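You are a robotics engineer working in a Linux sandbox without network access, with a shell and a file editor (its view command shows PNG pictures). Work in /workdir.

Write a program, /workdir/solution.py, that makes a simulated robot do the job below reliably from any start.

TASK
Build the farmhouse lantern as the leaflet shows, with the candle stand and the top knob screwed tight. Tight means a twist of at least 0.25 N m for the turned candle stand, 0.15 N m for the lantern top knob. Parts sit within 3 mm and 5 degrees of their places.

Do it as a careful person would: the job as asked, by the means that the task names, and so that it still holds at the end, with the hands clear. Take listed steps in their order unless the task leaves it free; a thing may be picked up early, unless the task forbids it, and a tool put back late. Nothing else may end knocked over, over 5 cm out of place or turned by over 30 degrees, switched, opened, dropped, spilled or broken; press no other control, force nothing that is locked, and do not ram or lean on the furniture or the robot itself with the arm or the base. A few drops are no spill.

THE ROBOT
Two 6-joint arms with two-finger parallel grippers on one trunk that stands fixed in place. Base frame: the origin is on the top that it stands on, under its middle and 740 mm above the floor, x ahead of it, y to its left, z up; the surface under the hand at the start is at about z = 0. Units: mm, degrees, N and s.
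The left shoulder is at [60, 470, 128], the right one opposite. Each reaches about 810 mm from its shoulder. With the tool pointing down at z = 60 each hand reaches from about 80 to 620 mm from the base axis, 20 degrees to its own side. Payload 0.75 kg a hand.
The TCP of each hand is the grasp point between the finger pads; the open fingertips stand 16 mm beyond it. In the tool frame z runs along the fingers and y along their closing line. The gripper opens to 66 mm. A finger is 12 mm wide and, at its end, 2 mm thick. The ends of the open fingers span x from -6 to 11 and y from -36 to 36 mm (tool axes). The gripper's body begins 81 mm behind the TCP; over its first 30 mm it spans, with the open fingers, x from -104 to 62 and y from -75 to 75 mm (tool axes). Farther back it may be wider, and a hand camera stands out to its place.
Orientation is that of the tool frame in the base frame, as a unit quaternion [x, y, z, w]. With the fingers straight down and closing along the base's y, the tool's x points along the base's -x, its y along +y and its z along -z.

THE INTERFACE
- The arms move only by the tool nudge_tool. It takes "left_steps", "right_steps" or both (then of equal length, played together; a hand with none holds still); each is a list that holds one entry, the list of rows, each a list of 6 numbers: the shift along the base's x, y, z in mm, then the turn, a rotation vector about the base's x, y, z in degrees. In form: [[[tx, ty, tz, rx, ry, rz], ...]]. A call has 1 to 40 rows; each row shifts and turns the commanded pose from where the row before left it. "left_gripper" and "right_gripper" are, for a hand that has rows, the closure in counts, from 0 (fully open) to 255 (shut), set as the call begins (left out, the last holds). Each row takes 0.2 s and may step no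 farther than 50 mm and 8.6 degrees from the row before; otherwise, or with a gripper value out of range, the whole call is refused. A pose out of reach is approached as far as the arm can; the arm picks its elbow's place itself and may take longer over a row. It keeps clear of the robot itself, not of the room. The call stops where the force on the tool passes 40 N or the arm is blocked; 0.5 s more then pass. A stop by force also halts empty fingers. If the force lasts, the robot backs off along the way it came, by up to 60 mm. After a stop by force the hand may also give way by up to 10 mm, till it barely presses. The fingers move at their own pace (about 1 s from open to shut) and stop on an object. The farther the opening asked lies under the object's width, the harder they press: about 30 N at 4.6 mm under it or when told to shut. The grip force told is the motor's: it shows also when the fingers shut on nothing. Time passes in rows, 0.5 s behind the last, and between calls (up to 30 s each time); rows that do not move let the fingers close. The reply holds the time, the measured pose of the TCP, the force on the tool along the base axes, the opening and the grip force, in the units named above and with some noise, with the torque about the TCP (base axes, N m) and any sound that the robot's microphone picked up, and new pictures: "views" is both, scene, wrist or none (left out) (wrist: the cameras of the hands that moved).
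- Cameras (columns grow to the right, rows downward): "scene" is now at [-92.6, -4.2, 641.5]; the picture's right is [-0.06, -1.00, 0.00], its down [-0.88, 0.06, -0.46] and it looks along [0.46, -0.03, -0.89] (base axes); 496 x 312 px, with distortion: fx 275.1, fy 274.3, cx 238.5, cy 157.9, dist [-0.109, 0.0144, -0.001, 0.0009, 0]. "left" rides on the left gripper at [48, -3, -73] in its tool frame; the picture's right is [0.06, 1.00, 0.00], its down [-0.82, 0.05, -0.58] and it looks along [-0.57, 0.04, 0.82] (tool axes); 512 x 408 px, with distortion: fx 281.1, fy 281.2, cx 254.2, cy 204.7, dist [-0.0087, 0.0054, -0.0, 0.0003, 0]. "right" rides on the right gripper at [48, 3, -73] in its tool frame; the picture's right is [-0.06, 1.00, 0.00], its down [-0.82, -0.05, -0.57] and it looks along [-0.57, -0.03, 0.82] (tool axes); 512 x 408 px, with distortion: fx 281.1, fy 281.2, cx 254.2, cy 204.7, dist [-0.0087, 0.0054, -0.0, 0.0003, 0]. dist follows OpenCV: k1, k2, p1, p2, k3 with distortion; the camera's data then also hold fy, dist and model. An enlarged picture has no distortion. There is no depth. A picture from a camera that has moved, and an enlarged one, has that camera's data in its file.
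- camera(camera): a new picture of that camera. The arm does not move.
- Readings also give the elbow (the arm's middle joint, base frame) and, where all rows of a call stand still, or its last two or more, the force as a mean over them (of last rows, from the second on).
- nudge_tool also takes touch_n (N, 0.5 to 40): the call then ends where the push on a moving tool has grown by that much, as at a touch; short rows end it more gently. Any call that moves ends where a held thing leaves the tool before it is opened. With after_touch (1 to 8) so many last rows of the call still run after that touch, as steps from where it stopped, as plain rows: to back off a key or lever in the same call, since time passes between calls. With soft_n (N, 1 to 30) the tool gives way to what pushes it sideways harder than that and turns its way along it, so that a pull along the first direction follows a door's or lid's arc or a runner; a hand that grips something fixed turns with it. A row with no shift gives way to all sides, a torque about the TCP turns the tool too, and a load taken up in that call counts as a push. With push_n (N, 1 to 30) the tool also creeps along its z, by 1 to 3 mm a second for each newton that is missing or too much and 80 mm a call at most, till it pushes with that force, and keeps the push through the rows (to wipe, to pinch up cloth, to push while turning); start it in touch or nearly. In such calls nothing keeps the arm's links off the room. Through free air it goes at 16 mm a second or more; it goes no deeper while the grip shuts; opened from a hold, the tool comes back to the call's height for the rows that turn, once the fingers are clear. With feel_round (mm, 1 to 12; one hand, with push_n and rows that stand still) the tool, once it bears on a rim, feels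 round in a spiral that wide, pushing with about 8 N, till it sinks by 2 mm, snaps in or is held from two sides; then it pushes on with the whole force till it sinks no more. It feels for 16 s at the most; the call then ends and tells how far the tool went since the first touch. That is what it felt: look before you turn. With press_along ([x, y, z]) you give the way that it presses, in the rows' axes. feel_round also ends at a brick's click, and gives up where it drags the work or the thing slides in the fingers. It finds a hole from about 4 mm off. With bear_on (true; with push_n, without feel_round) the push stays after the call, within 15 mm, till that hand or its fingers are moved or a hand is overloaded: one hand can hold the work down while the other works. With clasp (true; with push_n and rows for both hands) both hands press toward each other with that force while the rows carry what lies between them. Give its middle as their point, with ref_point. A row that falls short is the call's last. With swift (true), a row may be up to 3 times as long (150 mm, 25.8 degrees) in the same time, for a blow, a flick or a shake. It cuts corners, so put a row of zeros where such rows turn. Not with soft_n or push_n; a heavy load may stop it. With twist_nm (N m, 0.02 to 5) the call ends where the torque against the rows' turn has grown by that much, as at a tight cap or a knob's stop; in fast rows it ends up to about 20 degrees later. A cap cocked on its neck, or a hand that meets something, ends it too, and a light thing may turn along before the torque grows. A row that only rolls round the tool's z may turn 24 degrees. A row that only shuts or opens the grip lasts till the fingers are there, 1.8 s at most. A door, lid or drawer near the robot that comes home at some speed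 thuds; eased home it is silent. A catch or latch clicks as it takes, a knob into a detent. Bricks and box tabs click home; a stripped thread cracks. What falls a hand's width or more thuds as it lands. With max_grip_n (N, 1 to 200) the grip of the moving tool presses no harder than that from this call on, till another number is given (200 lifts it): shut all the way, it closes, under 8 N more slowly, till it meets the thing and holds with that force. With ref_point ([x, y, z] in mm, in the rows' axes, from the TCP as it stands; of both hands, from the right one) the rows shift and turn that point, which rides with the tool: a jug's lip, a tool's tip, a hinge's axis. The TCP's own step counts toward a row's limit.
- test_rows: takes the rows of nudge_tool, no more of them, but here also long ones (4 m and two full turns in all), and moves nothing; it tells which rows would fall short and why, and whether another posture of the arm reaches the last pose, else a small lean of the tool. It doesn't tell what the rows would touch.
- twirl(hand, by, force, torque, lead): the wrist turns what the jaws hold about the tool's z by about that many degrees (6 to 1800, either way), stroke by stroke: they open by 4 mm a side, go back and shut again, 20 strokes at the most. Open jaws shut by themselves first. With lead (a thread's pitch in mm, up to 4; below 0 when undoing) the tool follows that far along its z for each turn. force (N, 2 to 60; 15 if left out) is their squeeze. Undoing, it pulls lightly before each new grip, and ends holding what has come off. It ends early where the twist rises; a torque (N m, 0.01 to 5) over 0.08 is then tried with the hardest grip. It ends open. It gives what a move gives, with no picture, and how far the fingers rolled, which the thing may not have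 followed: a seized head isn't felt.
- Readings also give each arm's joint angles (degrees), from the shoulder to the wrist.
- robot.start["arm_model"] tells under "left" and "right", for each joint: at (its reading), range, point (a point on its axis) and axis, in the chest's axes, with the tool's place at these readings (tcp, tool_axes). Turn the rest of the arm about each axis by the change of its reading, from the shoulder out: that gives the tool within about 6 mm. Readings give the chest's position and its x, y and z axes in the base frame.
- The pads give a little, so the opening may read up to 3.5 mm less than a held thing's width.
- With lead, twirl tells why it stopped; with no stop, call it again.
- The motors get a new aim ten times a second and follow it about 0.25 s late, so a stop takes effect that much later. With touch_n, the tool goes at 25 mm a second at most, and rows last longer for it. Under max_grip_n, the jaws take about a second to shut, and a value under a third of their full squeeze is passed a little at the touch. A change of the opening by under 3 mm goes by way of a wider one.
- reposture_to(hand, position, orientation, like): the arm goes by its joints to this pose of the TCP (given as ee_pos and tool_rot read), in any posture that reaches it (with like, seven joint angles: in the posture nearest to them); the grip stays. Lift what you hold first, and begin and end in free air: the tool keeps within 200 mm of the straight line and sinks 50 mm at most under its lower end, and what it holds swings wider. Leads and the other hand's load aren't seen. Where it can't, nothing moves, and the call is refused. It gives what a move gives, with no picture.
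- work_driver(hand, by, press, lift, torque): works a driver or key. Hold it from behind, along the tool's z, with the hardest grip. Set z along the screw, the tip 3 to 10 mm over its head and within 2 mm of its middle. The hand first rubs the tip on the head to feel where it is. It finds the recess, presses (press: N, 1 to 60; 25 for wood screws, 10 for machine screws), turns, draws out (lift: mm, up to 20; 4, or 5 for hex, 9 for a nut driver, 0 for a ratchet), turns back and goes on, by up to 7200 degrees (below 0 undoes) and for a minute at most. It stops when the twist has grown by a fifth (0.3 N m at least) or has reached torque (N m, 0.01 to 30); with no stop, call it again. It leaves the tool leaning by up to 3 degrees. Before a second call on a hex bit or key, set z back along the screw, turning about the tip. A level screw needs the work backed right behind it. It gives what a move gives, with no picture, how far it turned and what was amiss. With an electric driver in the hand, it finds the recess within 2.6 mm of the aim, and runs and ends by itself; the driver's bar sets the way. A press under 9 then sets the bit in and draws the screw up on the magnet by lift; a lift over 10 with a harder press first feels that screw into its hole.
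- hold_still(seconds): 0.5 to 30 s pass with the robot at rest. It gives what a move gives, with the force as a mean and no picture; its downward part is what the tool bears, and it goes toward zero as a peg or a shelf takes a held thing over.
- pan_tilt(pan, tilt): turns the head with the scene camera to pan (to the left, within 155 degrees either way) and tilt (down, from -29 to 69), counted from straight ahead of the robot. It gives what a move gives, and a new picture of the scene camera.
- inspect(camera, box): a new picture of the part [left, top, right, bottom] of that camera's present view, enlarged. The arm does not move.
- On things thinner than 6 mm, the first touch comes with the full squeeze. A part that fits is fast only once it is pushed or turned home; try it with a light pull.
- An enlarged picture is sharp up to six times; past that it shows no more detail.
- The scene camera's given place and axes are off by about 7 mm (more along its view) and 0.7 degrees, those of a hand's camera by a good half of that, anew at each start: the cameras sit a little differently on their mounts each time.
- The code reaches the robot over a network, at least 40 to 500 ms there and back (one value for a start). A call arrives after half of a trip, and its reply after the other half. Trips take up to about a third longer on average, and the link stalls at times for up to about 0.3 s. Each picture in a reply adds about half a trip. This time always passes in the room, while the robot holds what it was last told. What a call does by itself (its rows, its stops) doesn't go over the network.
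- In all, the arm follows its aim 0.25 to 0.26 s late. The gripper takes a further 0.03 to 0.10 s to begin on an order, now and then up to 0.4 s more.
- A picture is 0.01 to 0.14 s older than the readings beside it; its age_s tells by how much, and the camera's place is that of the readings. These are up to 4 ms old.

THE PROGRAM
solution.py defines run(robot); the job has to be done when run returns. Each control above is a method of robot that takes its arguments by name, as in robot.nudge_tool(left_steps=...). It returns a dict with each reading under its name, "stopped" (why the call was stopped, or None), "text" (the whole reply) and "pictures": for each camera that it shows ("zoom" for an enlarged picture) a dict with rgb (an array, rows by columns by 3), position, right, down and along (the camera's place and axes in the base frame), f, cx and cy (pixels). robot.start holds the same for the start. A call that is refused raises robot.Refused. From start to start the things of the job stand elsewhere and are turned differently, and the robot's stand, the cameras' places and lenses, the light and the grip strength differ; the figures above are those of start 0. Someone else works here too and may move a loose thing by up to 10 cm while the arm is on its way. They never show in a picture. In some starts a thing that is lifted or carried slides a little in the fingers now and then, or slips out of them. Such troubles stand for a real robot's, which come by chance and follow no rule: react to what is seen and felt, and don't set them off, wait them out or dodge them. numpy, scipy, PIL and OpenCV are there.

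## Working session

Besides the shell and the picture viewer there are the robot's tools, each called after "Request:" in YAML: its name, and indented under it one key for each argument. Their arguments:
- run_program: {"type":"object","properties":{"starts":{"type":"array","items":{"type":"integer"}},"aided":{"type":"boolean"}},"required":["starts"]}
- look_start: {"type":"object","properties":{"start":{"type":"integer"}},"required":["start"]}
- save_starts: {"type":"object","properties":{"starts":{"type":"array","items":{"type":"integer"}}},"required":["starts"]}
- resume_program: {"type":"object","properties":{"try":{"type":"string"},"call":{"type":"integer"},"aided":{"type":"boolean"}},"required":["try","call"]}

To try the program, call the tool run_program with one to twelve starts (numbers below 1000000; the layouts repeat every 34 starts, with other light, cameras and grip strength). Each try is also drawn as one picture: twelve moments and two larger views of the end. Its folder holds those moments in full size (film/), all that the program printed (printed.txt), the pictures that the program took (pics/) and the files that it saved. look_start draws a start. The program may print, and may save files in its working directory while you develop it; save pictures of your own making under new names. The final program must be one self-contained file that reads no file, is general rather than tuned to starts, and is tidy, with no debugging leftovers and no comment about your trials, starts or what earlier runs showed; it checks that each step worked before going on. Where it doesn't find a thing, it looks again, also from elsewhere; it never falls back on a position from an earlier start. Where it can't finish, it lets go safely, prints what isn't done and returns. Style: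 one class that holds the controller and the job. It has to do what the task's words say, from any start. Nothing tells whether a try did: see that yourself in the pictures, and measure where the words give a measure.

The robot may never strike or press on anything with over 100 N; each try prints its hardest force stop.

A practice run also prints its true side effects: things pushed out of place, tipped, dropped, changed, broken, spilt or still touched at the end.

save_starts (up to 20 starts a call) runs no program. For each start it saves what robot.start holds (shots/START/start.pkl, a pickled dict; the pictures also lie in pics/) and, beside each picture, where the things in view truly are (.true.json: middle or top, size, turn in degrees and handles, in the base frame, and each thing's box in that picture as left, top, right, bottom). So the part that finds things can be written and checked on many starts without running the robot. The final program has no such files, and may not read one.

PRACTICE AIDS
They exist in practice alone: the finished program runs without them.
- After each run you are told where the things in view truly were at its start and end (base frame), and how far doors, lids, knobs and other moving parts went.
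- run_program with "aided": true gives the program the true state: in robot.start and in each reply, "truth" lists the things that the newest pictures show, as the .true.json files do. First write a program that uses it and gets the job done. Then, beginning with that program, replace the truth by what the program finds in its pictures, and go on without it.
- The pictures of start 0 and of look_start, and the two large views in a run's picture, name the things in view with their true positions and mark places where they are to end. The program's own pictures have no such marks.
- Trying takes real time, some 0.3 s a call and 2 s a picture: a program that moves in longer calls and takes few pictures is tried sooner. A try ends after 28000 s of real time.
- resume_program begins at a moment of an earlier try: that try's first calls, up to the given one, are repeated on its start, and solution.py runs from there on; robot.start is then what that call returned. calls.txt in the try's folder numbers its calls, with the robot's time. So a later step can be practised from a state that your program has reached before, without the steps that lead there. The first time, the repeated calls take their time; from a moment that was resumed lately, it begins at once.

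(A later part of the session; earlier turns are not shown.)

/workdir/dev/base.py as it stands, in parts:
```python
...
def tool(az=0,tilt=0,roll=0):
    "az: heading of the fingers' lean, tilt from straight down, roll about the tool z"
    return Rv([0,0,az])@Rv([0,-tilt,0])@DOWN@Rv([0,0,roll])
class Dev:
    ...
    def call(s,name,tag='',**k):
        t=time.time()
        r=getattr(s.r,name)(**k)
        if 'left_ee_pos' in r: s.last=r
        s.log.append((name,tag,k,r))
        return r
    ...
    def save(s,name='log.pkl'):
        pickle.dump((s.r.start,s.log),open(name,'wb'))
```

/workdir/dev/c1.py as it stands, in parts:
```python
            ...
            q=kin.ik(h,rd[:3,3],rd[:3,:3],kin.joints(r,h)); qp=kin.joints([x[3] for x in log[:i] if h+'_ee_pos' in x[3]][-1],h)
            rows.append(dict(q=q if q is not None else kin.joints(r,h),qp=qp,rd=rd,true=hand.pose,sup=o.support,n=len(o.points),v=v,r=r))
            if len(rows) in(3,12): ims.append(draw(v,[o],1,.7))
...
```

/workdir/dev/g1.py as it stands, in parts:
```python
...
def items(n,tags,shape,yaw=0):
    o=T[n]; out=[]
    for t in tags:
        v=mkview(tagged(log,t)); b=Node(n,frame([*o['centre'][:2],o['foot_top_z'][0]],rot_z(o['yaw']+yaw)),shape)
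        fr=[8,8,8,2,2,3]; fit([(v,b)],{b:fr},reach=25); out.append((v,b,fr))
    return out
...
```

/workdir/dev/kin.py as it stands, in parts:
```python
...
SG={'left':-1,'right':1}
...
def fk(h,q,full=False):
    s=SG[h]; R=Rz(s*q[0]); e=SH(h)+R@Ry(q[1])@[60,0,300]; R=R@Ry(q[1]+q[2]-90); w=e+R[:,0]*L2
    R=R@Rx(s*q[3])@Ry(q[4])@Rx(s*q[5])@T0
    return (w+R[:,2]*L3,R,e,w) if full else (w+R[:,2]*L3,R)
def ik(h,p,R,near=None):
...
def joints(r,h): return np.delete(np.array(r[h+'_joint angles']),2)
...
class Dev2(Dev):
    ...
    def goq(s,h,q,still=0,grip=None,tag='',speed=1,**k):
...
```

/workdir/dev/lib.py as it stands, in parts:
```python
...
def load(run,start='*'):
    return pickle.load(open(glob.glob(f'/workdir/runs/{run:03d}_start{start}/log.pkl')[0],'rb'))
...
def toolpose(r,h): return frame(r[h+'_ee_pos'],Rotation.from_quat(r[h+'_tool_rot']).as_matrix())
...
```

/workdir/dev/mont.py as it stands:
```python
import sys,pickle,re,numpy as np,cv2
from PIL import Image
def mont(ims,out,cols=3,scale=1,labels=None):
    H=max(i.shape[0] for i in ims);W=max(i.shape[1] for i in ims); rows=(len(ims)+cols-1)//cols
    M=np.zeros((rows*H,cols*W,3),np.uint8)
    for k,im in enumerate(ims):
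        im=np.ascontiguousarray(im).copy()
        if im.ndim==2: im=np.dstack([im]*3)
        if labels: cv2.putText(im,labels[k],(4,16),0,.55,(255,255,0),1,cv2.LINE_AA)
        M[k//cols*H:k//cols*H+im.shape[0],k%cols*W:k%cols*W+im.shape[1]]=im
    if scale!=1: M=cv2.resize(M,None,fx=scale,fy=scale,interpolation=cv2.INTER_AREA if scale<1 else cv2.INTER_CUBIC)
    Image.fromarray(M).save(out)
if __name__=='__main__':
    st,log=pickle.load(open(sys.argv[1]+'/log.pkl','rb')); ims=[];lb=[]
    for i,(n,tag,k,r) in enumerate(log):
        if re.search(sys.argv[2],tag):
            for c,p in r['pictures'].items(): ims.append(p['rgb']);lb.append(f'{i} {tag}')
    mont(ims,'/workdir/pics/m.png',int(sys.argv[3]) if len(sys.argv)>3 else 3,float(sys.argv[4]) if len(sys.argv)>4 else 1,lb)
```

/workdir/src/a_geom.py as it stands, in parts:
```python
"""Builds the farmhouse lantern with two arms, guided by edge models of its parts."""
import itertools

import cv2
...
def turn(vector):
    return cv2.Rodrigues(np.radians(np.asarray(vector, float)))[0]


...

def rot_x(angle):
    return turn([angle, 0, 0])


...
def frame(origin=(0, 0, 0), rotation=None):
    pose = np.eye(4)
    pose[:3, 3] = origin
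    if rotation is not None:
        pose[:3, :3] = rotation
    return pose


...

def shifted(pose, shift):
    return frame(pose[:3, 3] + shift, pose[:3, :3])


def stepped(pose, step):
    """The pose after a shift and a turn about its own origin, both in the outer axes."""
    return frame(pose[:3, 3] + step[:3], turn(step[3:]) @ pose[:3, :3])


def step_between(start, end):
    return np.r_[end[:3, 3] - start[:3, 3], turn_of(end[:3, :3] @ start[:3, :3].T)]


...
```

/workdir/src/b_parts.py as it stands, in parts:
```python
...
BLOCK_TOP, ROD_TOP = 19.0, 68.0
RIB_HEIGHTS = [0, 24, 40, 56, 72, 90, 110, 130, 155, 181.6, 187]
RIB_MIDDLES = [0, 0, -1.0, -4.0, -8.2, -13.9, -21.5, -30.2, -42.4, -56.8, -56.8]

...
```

```bash
cd /workdir/dev && cat > c5.py <<'EOF'
from lib import *
import kin
out=pickle.load(open('/workdir/runs/007_start9/lag.pkl','rb'))
for i,(h,qc,r,dq) in enumerate(out[:46]):
    c=frame(*kin.fk(h,qc)); m=toolpose(r,h); m2=frame(*kin.fk(h,kin.joints(r,h)))
    if i%23==0: c0=c
    print('%5.1f'%dq,'cmd',step_between(c0,c).round(1),'err',step_between(c,m).round(2),'F',r[h+'_contact_force'], r[h+'_torque'])
print(out[3][2]['text'])
EOF
python3 c5.py
```

```text
  0.0 cmd [0. 0. 0. 0. 0. 0.] err [-0.2  -0.8   4.4  -0.46 -0.66  0.21] F [0.7, -0.5, 1.5] [-0.09, -0.08, -0.02]
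  0.0 cmd [0. 0. 0. 0. 0. 0.] err [-0.5  -0.2   3.3  -0.39 -0.53  0.24] F [-0.1, -0.9, 0.6] [-0.14, -0.1, -0.07]
  0.0 cmd [0. 0. 0. 0. 0. 0.] err [-0.5  -0.1   3.   -0.24 -0.49  0.26] F [-0.1, 0.4, 2.0] [-0.06, -0.06, -0.07]
  0.3 cmd [-3.4  0.2 -5.4  0.6  0.8  0. ] err [ 1.32  0.79  3.5  -0.51 -0.85  0.43] F [0.3, -0.1, 1.8] [-0.06, -0.07, -0.03]
  0.6 cmd [ -6.9   0.5 -10.8   1.2   1.6   0.1] err [ 1.36  1.1   2.36 -0.09 -0.56  0.37] F [-0.1, 1.4, 0.5] [-0.16, -0.07, -0.02]
  0.9 cmd [-10.3   0.9 -16.1   1.8   2.4   0.1] err [ 1.24  0.33  4.38 -0.41 -0.85  0.28] F [1.1, -0.5, 1.4] [-0.07, -0.05, 0.0]
  0.6 cmd [ -6.9   0.5 -10.8   1.2   1.6   0.1] err [-2.14  0.6  -1.34  0.24 -0.08  0.24] F [-0.8, -1.2, 1.1] [0.14, 0.03, 0.02]
  0.3 cmd [-3.4  0.2 -5.4  0.6  0.8  0. ] err [-2.08  2.09 -5.9   0.94  0.36  0.24] F [-0.9, 2.4, -1.4] [0.05, -0.02, 0.03]
  0.0 cmd [0. 0. 0. 0. 0. 0.] err [-3.4   1.3  -9.1   1.22  0.51  0.2 ] F [-0.6, 1.1, -2.4] [-0.09, 0.01, -0.01]
 -0.3 cmd [ 3.4 -0.1  5.4 -0.6 -0.8 -0. ] err [ -2.39   1.93 -12.84   1.6    0.72   0.26] F [0.3, -0.1, -2.0] [0.11, 0.09, 0.04]
 -0.6 cmd [ 6.8 -0.2 10.9 -1.2 -1.6 -0.1] err [ -2.25   1.38 -13.62   1.88   0.7    0.22] F [0.4, -1.4, -4.1] [-0.07, 0.0, -0.01]
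 -0.9 cmd [10.1 -0.2 16.4 -1.8 -2.4 -0.1] err [ -1.88   1.26 -13.94   1.63   0.7    0.1 ] F [0.4, -0.6, -1.7] [0.1, 0.08, 0.05]
 -1.2 cmd [13.4 -0.  22.  -2.4 -3.2 -0.1] err [ -1.88   1.45 -13.99   1.64   0.84   0.16] F [-0.2, -1.0, -3.4] [0.1, 0.07, 0.02]
 -1.5 cmd [16.6  0.1 27.6 -2.9 -4.1 -0.1] err [ -1.94   0.96 -13.09   1.5    0.65   0.13] F [0.7, -1.9, -1.1] [0.13, 0.03, 0.02]
 -1.8 cmd [19.9  0.4 33.2 -3.5 -4.9 -0.1] err [ -1.37   1.79 -15.81   1.87   0.94   0.24] F [0.4, -1.5, -2.3] [0.04, 0.08, 0.01]
 -2.1 cmd [23.1  0.8 38.9 -4.  -5.7 -0.1] err [ -1.46   1.44 -15.98   1.73   1.     0.12] F [0.9, -1.5, -3.4] [0.08, 0.06, 0.02]
 -2.4 cmd [26.2  1.2 44.6 -4.6 -6.6 -0.1] err [ -1.11   0.52 -15.07   1.59   0.65   0.08] F [0.6, -0.6, -1.6] [0.06, 0.03, -0.03]
 -3.0 cmd [32.4  2.3 56.1 -5.7 -8.3 -0.1] err [ -1.3   -0.38 -15.26   1.36   0.8   -0.01] F [0.0, -1.3, -2.0] [0.07, 0.15, 0.01]
 -3.0 cmd [32.4  2.3 56.1 -5.7 -8.3 -0.1] err [ -0.8   -0.48 -13.46   1.29   0.67  -0.05] F [0.3, -1.2, -1.9] [0.1, 0.1, 0.05]
  0.0 cmd [0. 0. 0. 0. 0. 0.] err [ 2.1   0.3   4.8  -0.46 -0.95  0.14] F [0.7, -0.5, 1.9] [-0.12, -0.12, -0.03]
  0.0 cmd [0. 0. 0. 0. 0. 0.] err [ 1.4   0.9   2.5  -0.34 -0.73  0.15] F [0.0, -0.8, 2.5] [-0.01, -0.05, -0.02]
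  3.0 cmd [-35.2   5.7 -52.    6.4   7.6   0.6] err [ 1.24  0.94  2.64 -0.46 -0.4   0.34] F [-0.3, 0.8, 2.2] [-0.13, -0.1, -0.02]
  0.0 cmd [0. 0. 0. 0. 0. 0.] err [ -3.     3.4  -13.2    1.58   0.71   0.26] F [-0.7, -1.5, -2.6] [0.1, 0.06, 0.03]
  0.0 cmd [0. 0. 0. 0. 0. 0.] err [ 0.1  -0.2   5.3   0.51 -0.67 -0.04] F [1.5, -0.1, 1.6] [0.1, -0.08, 0.12]
  0.0 cmd [0. 0. 0. 0. 0. 0.] err [ 0.3  -0.2   4.4   0.42 -0.6  -0.2 ] F [0.7, 0.8, 1.2] [0.09, -0.07, 0.13]
  0.0 cmd [0. 0. 0. 0. 0. 0.] err [ 0.3  -0.3   4.    0.37 -0.53 -0.07] F [0.0, 0.3, 2.0] [0.04, -0.06, 0.11]
  0.3 cmd [-2.4  0.3 -5.8 -0.5  0.6 -0.1] err [ 1.14 -0.65  3.44  0.26 -0.45 -0.14] F [0.3, -0.7, 1.7] [0.1, -0.09, 0.14]
  0.6 cmd [ -4.9   0.6 -11.7  -1.    1.2  -0.3] err [ 0.91 -0.12  2.95  0.48 -0.61 -0.27] F [-0.3, 0.5, 1.7] [0.12, -0.01, 0.14]
  0.9 cmd [ -7.4   0.8 -17.4  -1.6   1.8  -0.4] err [ 1.8  -0.5   2.85  0.35 -0.47 -0.35] F [0.7, 1.6, 1.8] [0.08, -0.05, 0.12]
  0.6 cmd [ -4.9   0.6 -11.7  -1.    1.2  -0.3] err [-1.29 -0.62 -4.05 -0.71  0.02 -0.09] F [-0.2, -0.6, -0.3] [0.02, -0.05, -0.02]
  0.3 cmd [-2.4  0.3 -5.8 -0.5  0.6 -0.1] err [-1.46  0.35 -8.36 -1.12  0.06 -0.09] F [0.0, 0.8, -0.2] [-0.08, 0.08, -0.14]
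  0.0 cmd [0. 0. 0. 0. 0. 0.] err [ -1.5    0.8  -10.9   -1.44   0.17  -0.29] F [-0.3, -2.6, -2.2] [-0.02, 0.0, -0.03]
 -0.3 cmd [ 2.4 -0.4  5.9  0.5 -0.6  0.1] err [ -1.82   1.63 -13.76  -1.6    0.15  -0.46] F [-1.1, -1.1, -1.9] [-0.07, 0.05, -0.15]
 -0.6 cmd [ 4.8 -0.9 11.7  1.  -1.2  0.2] err [ -1.52   2.75 -17.05  -1.86   0.3   -0.23] F [1.1, -0.3, -1.8] [-0.09, 0.07, -0.18]
 -0.9 cmd [ 7.2 -1.5 17.6  1.5 -1.8  0.3] err [ -1.18   3.74 -17.95  -2.04   0.31  -0.25] F [0.7, 1.8, -3.4] [-0.1, 0.07, -0.11]
 -1.2 cmd [ 9.5 -2.2 23.6  2.  -2.4  0.4] err [ -0.62   3.32 -16.37  -2.06   0.22  -0.11] F [0.3, 1.4, -2.6] [-0.1, -0.06, -0.11]
 -1.5 cmd [11.8 -3.  29.5  2.5 -3.1  0.5] err [ -0.73   3.78 -17.61  -2.05   0.27  -0.31] F [-0.3, 0.7, -2.3] [-0.09, 0.07, -0.15]
 -1.8 cmd [14.1 -3.8 35.5  3.  -3.7  0.6] err [ -0.72   3.42 -15.27  -1.64   0.46   0.02] F [-1.0, 2.6, -1.6] [-0.09, 0.04, -0.14]
 -2.1 cmd [16.4 -4.7 41.4  3.4 -4.4  0.7] err [ -0.76   3.84 -16.25  -1.93   0.26  -0.01] F [0.5, 1.9, -2.1] [-0.03, 0.05, -0.09]
 -2.4 cmd [18.6 -5.7 47.4  3.9 -5.   0.8] err [ -0.98   4.15 -17.84  -2.05   0.48  -0.22] F [-0.9, 1.5, -3.9] [-0.04, 0.08, -0.12]
 -3.0 cmd [22.9 -8.  59.5  4.8 -6.3  0.9] err [ -1.61   4.8  -17.96  -1.75   0.25  -0.03] F [0.3, 2.0, -2.0] [-0.1, 0.05, -0.09]
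 -3.0 cmd [22.9 -8.  59.5  4.8 -6.3  0.9] err [ -1.31   4.6  -15.46  -1.42   0.13   0.1 ] F [0.8, 2.4, -1.3] [-0.04, 0.06, -0.08]
  0.0 cmd [0. 0. 0. 0. 0. 0.] err [-0.4   2.7   3.1   0.24 -0.95 -0.  ] F [-0.5, -0.1, 1.5] [0.1, -0.1, 0.11]
  0.0 cmd [0. 0. 0. 0. 0. 0.] err [-0.5   1.6  -0.3  -0.06 -0.7  -0.19] F [1.2, 0.9, 1.9] [-0.08, -0.05, -0.02]
  3.0 cmd [-25.3  -0.2 -57.2  -5.4   5.6  -1.5] err [ 0.65  0.69  3.5   0.25 -0.49  0.04] F [0.0, 0.7, 1.5] [0.09, -0.02, 0.11]
  0.0 cmd [0. 0. 0. 0. 0. 0.] err [ -1.2    0.8  -15.9   -2.02   0.18  -0.16] F [-0.8, 1.9, -1.3] [-0.09, 0.08, -0.15]
time_s: 13.2
left_ee_pos: [267.9, 41.0, 198.1]
left_tool_rot: [0.467, 0.816, -0.169, 0.297]
left_contact_force: [0.3, -0.1, 1.8]
left_torque: [-0.06, -0.07, -0.03]
left_grip_width: 65.9
left_gripper_force: 0.1
left_joint angles: [65.9, -0.1, 0.0, 104.9, -7.0, 35.7, 10.4]
left_elbow: [85.3, 415.5, 430.2]
right_ee_pos: [251.0, -479.2, 333.3]
right_tool_rot: [0.001, 0.996, 0.001, 0.089]
right_contact_force: [2.6, -0.3, 1.8]
right_torque: [-0.02, -0.04, -0.01]
right_grip_width: 66.0
right_gripper_force: 0.2
right_joint angles: [-3.5, -34.2, 0.0, 100.5, 0.7, 103.4, -3.2]
right_elbow: [-59.1, -463.5, 412.0]
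left joints allow a turn about the tool's z of: [180.0, -160.0]
chest position: [0.1, -0.1, 128.0]
chest axes: [[1.0, 0.0, 0.0], [0.0, 1.0, 0.0], [0.0, 0.0, 1.0]]
head pan, tilt: [0.0, 58.1]
```

```bash
cd /workdir/dev && python3 - <<'EOF'
from lib import *
st,log=load(6,9)
for n,t,k,r in log[:6]+[x for x in log if x[1].startswith('ribzoom')][:1]:
    print(n,t,k if n=='inspect' else '',list(r.keys()))
    for c,p in r['pictures'].items(): print('  ',c,{a:(b if a!='rgb' else b.shape) for a,b in p.items()})
print(st['arm_model']['right'])
EOF
sed -i 's/,v=v,r=r))/))/' c1.py; python3 c1.py; python3 c2.py | grep tool
```

```text
nudge_tool   ['stopped', 'text', 'time_s', 'left_ee_pos', 'left_tool_rot', 'left_contact_force', 'left_torque', 'left_grip_width', 'left_gripper_force', 'left_joint angles', 'left_elbow', 'right_ee_pos', 'right_tool_rot', 'right_contact_force', 'right_torque', 'right_grip_width', 'right_gripper_force', 'right_joint angles', 'right_elbow', "left joints allow a turn about the tool's z of", 'chest position', 'chest axes', 'head pan, tilt', 'truth', 'pictures']
nudge_tool   ['stopped', 'text', 'time_s', 'left_ee_pos', 'left_tool_rot', 'left_contact_force', 'left_torque', 'left_grip_width', 'left_gripper_force', 'left_joint angles', 'left_elbow', 'right_ee_pos', 'right_tool_rot', 'right_contact_force', 'right_torque', 'right_grip_width', 'right_gripper_force', 'right_joint angles', 'right_elbow', "right joints allow a turn about the tool's z of", 'chest position', 'chest axes', 'head pan, tilt', 'truth', 'pictures']
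pan_tilt wide  ['stopped', 'text', 'time_s', 'left_ee_pos', 'left_tool_rot', 'left_contact_force', 'left_torque', 'left_grip_width', 'left_gripper_force', 'left_joint angles', 'left_elbow', 'right_ee_pos', 'right_tool_rot', 'right_contact_force', 'right_torque', 'right_grip_width', 'right_gripper_force', 'right_joint angles', 'right_elbow', 'chest position', 'chest axes', 'head pan, tilt', 'truth', 'pictures']
   scene {'position': array([-86.8,   0.1, 646.9]), 'right': array([ 0., -1.,  0.]), 'down': array([-0.85, -0.  , -0.53]), 'along': array([ 0.53,  0.  , -0.85]), 'f': 250.8, 'cx': 238.5, 'cy': 157.9, 'fy': 250.1, 'dist': array([-0.11,  0.01, -0.  ,  0.  ,  0.  ]), 'model': 'radial', 'age_s': 0.047, 'rgb': (312, 496, 3)}
inspect scene_floor {'camera': 'scene', 'box': [170.76371694777782, 129.43224550002216, 298.9627603360688, 210.07357924426972]} ['stopped', 'text', '3.80 times; it has an f, cx and cy of its own', 'truth', 'pictures']
   zoom {'position': array([-86.8,   0.1, 646.9]), 'right': array([ 0., -1.,  0.]), 'down': array([-0.85, -0.  , -0.53]), 'along': array([ 0.53,  0.  , -0.85]), 'f': 953.8, 'cx': 262.2, 'cy': 109.5, 'age_s': 0.047, 'rgb': (312, 496, 3)}
inspect mortise0 {'camera': 'scene', 'box': [220.54841224806185, 179.28177487898944, 261.9623320780593, 205.33246638495558]} ['stopped', 'text', '11.87 times; it has an f, cx and cy of its own', 'truth', 'pictures']
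   zoom {'position': array([-86.8,   0.1, 646.9]), 'right': array([ 0., -1.,  0.]), 'down': array([-0.85, -0.  , -0.53]), 'along': array([ 0.53,  0.  , -0.85]), 'f': 2976.6, 'cx': 215.5, 'cy': -255.3, 'age_s': 0.023, 'rgb': (312, 496, 3)}
inspect mortise1 {'camera': 'scene', 'box': [240.50278761154732, 151.49834948600534, 279.1942320405316, 175.83651614294706]} ['stopped', 'text', '12.73 times; it has an f, cx and cy of its own', 'truth', 'pictures']
   zoom {'position': array([-86.8,   0.1, 646.9]), 'right': array([ 0., -1.,  0.]), 'down': array([-0.85, -0.  , -0.53]), 'along': array([ 0.53,  0.  , -0.85]), 'f': 3193.5, 'cx': -24.6, 'cy': 81.9, 'age_s': 0.033, 'rgb': (312, 496, 3)}
inspect ribzoom-70 {'camera': 'left', 'box': [157.21320774867004, 125.15089174598467, 336.92424661490816, 268.3581258425182]} ['stopped', 'text', '2.84 times; it has an f, cx and cy of its own', 'truth', 'pictures']
   zoom {'position': array([230.7, 241.4, 247. ]), 'right': array([-0.05,  1.  ,  0.03]), 'down': array([0.99, 0.04, 0.14]), 'along': array([ 0.14,  0.04, -0.99]), 'f': 799.6, 'cx': 276.4, 'cy': 227.3, 'age_s': 0.019, 'rgb': (410, 512, 3)}
{'at': [21.47, -4.03, 0.0, 84.46, -0.11, 100.33, 21.38], 'range': [[-175.0, 175.0], [-104.0, 70.0], [0.0, 0.0], [2.0, 178.0], [-175.0, 175.0], [-105.0, 126.0], [-175.0, 175.0]], 'point': [[60.0, -470.0, -48.0], [60.0, -470.0, 0.0], [60.0, -470.0, 0.0], [95.7, -456.0, 303.5], [279.2, -383.8, 336.7], [371.0, -347.7, 353.3], [369.7, -348.4, 248.6]], 'axis': [[0.0, 0.0, 1.0], [-0.366, 0.9306, 0.0], [0.0, 0.0, 0.0], [-0.366, 0.9306, 0.0], [0.9177, 0.3609, 0.1662], [-0.3657, 0.9307, -0.0018], [-0.0117, -0.0066, -0.9999]], 'slides': [False, False, False, False, False, False, False], 'tcp': [368.7, -349.0, 153.6], 'tool_axes': [[-0.9999, -0.0005, 0.0109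], [-0.0006, 1.0, -0.0066], [-0.0109, -0.0066, -0.9999]]}
9 left mount [-0.11 -1.23  3.91 -0.22  0.27 -0.3 ] [1.0, 1.0, 1.0]
[0.9 0.9 0.8 0.9 0.8 0.8 0.9 0.9 0.9 0.8 0.9 0.9 0.8 0.8 0.8 0.8 0.8 0.9 0.9 0.8 0.7 0.8 0.9 0.9 0.9 0.9]
[ 3.05  1.34 -5.14  1.94 -2.06 -0.61] [1.89 1.14 2.45 0.38 0.59 0.62]
9 right mount [-1.39 -1.8  -0.62  0.39  0.22  0.04] [1.0, 0.9871794871794872, 1.0]
[0.8 0.9 0.8 0.8 0.8 0.8 0.8 0.8 0.9 0.7 0.8 0.9 0.8 0.8 0.8 0.8 0.9 0.8 0.9 0.8 0.9 0.9 0.8 0.8 0.9 0.8]
[-2.93  0.57 -1.88  1.94  2.07 -4.96] [2.88 1.14 2.44 0.71 0.84 0.5 ]
2 left mount [ 2.71  0.23 -5.92  0.25  0.25  0.01] [0.9870967741935484, 0.9935897435897436, 0.9871794871794872]
[0.8 0.9 0.7 0.9 0.9 0.9 0.9 0.9 0.9 0.9 0.9 0.8 0.9 0.9 0.9 0.7 0.8 0.9 0.8 0.8 0.8 0.8 0.9 0.8 0.9 0.8]
[ 1.3  -1.2  -5.13  0.89 -2.32 -5.3 ] [0.96 1.56 1.52 0.86 0.88 0.49]
2 right mount [-0.06 -1.26  1.34 -0.32 -0.11  0.38] [1.0, 0.9871794871794872, 1.0]
[0.9 0.9 0.8 0.9 0.8 0.9 0.9 0.8 0.9 0.8 0.9 0.9 0.9 0.9 0.9 0.9 0.8 0.9 0.9 0.8 0.8 0.9 0.8 0.9 0.9 0.9]
[-2.9   4.13 -5.24 -0.32 -1.72  1.55] [1.19 1.16 1.09 0.36 0.32 0.18]
(9, 'left') off+flex+tool  rms [0.3  0.39 0.34 0.2  0.17 0.1 ] off [ 0.7  0.8 -0.6 -2.9  0.6  0. ] flex [-0.04  0.1   0.12  0.22] x [-0.6 -0.6  1.6  0.1 -0.3 -0. ]
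(9, 'right') off+flex+tool  rms [0.46 0.48 0.37 0.15 0.18 0.08] off [-0.6 -0.9  0.6  2.3 -1.5  2.2] flex [ 0.05  0.09  0.35 -0.13] x [ 1.5 -0.   1.8 -0.  -0.4  2.2]
(2, 'left') off+flex+tool  rms [0.31 0.29 0.37 0.14 0.14 0.1 ] off [ 1.1 -0.1 -1.5 -2.3 -1.  -2.2] flex [ 0.04  0.51  0.28 -0.04] x [-0.5  0.   1.9  0.2 -0.2  2.2]
(2, 'right') off+flex+tool  rms [0.31 0.22 0.3  0.12 0.13 0.11] off [ 0.6  0.5 -0.3 -1.  -0.4 -1. ] flex [-0.01  0.02 -0.06  0.06] x [-1.  -1.1  3.1 -0.  -0.1 -1. ]
```

```bash
cd /workdir && python3 - <<'EOF'
import re
s=open('src/a_geom.py').read()
a=s.index('def rot_x'); b=s.index('def shifted')
s=s[:a]+'''def spin(axis, angle):
    """The rotation about one of the three axes; a stack of them for a stack of angles."""
    cos, sin = np.cos(np.radians(angle)), np.sin(np.radians(angle))
    i, j = (axis + 1) % 3, (axis + 2) % 3
    rotation = np.zeros(np.shape(angle) + (3, 3))
    rotation[..., axis, axis] = 1
    rotation[..., i, i] = rotation[..., j, j] = cos
    rotation[..., j, i], rotation[..., i, j] = sin, -sin
    return rotation


rot_x, rot_y, rot_z = (functools.partial(spin, axis) for axis in range(3))
inverse = np.linalg.inv


def frame(origin=(0, 0, 0), rotation=np.eye(3)):
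    pose = np.zeros(np.broadcast_shapes(np.shape(origin)[:-1], rotation.shape[:-2]) + (4, 4))
    pose[..., :3, :3], pose[..., :3, 3], pose[..., 3, 3] = rotation, origin, 1
    return pose


def apply(pose, points):
    origin = pose[:3, 3] if pose.ndim == 2 else pose[..., None, :3, 3]
    return np.asarray(points, float) @ np.swapaxes(pose[..., :3, :3], -1, -2) + origin


'''+s[b:]
s=s.replace('''    return frame(pose[:3, 3] + shift, pose[:3, :3])''','''    return frame(pose[..., :3, 3] + shift, pose[..., :3, :3])''')
s=s.replace('''    return frame(pose[:3, 3] + step[:3], turn(step[3:]) @ pose[:3, :3])''','''    return frame(pose[..., :3, 3] + step[:3], turn(step[3:]) @ pose[..., :3, :3])''')
s=s.replace('import itertools\n','import functools\nimport itertools\n')
open('src/a_geom.py','w').write(s)
s=open('src/b_parts.py').read()
s=s.replace('RIB_HEIGHTS = [0, 24, 40, 56, 72, 90, 110, 130, 155, 181.6, 187]','RIB_HEIGHTS = [0, 24, 40, 56, 72, 90, 110, 130, 155, 181.8, 187.2]')
s=s.replace('RIB_MIDDLES = [0, 0, -1.0, -4.0, -8.2, -13.9, -21.5, -30.2, -42.4, -56.8, -56.8]','RIB_MIDDLES = [0, 0, -0.9, -3.8, -7.9, -13.5, -21.0, -29.6, -41.7, -56, -56]')
open('src/b_parts.py','w').write(s)
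EOF
cat > solution.py <<'EOF'
import sys,os,time
sys.path.insert(0,'/workdir/dev')
from kin import *
def run(robot):
    d=Dev2(robot); d.quiet=1; T={}
    park={h:ik(h,[230,-520*SG[h],330],tool(0,10)) for h in SG}
    for h in SG: d.goq(h,park[h])
    r=d.call('pan_tilt','wide',pan=0,tilt=58)
    for v in (30,105,180):
        for u in (0,117,234,351):
            d.call('inspect','tile',camera='scene',box=[u,v,u+145,v+91])
    d.call('inspect','full',camera='scene',box=[0,0,496,312])
    d.save()
EOF
head -5 runs/007_start9/calls.txt; tail -3 runs/007_start9/calls.txt; grep -c . runs/006_start9/calls.txt; sed -n 3,6p runs/006_start9/calls.txt
```

```text
1 2.2 s nudge_tool
2 4.2 s nudge_tool
3 5.3 s pan_tilt
4 9.9 s nudge_tool
5 10.8 s nudge_tool
95 127.3 s nudge_tool
96 132.0 s nudge_tool
97 132.0 s camera
83
3 5.3 s pan_tilt
4 5.4 s inspect
5 5.5 s inspect
6 5.6 s inspect
```

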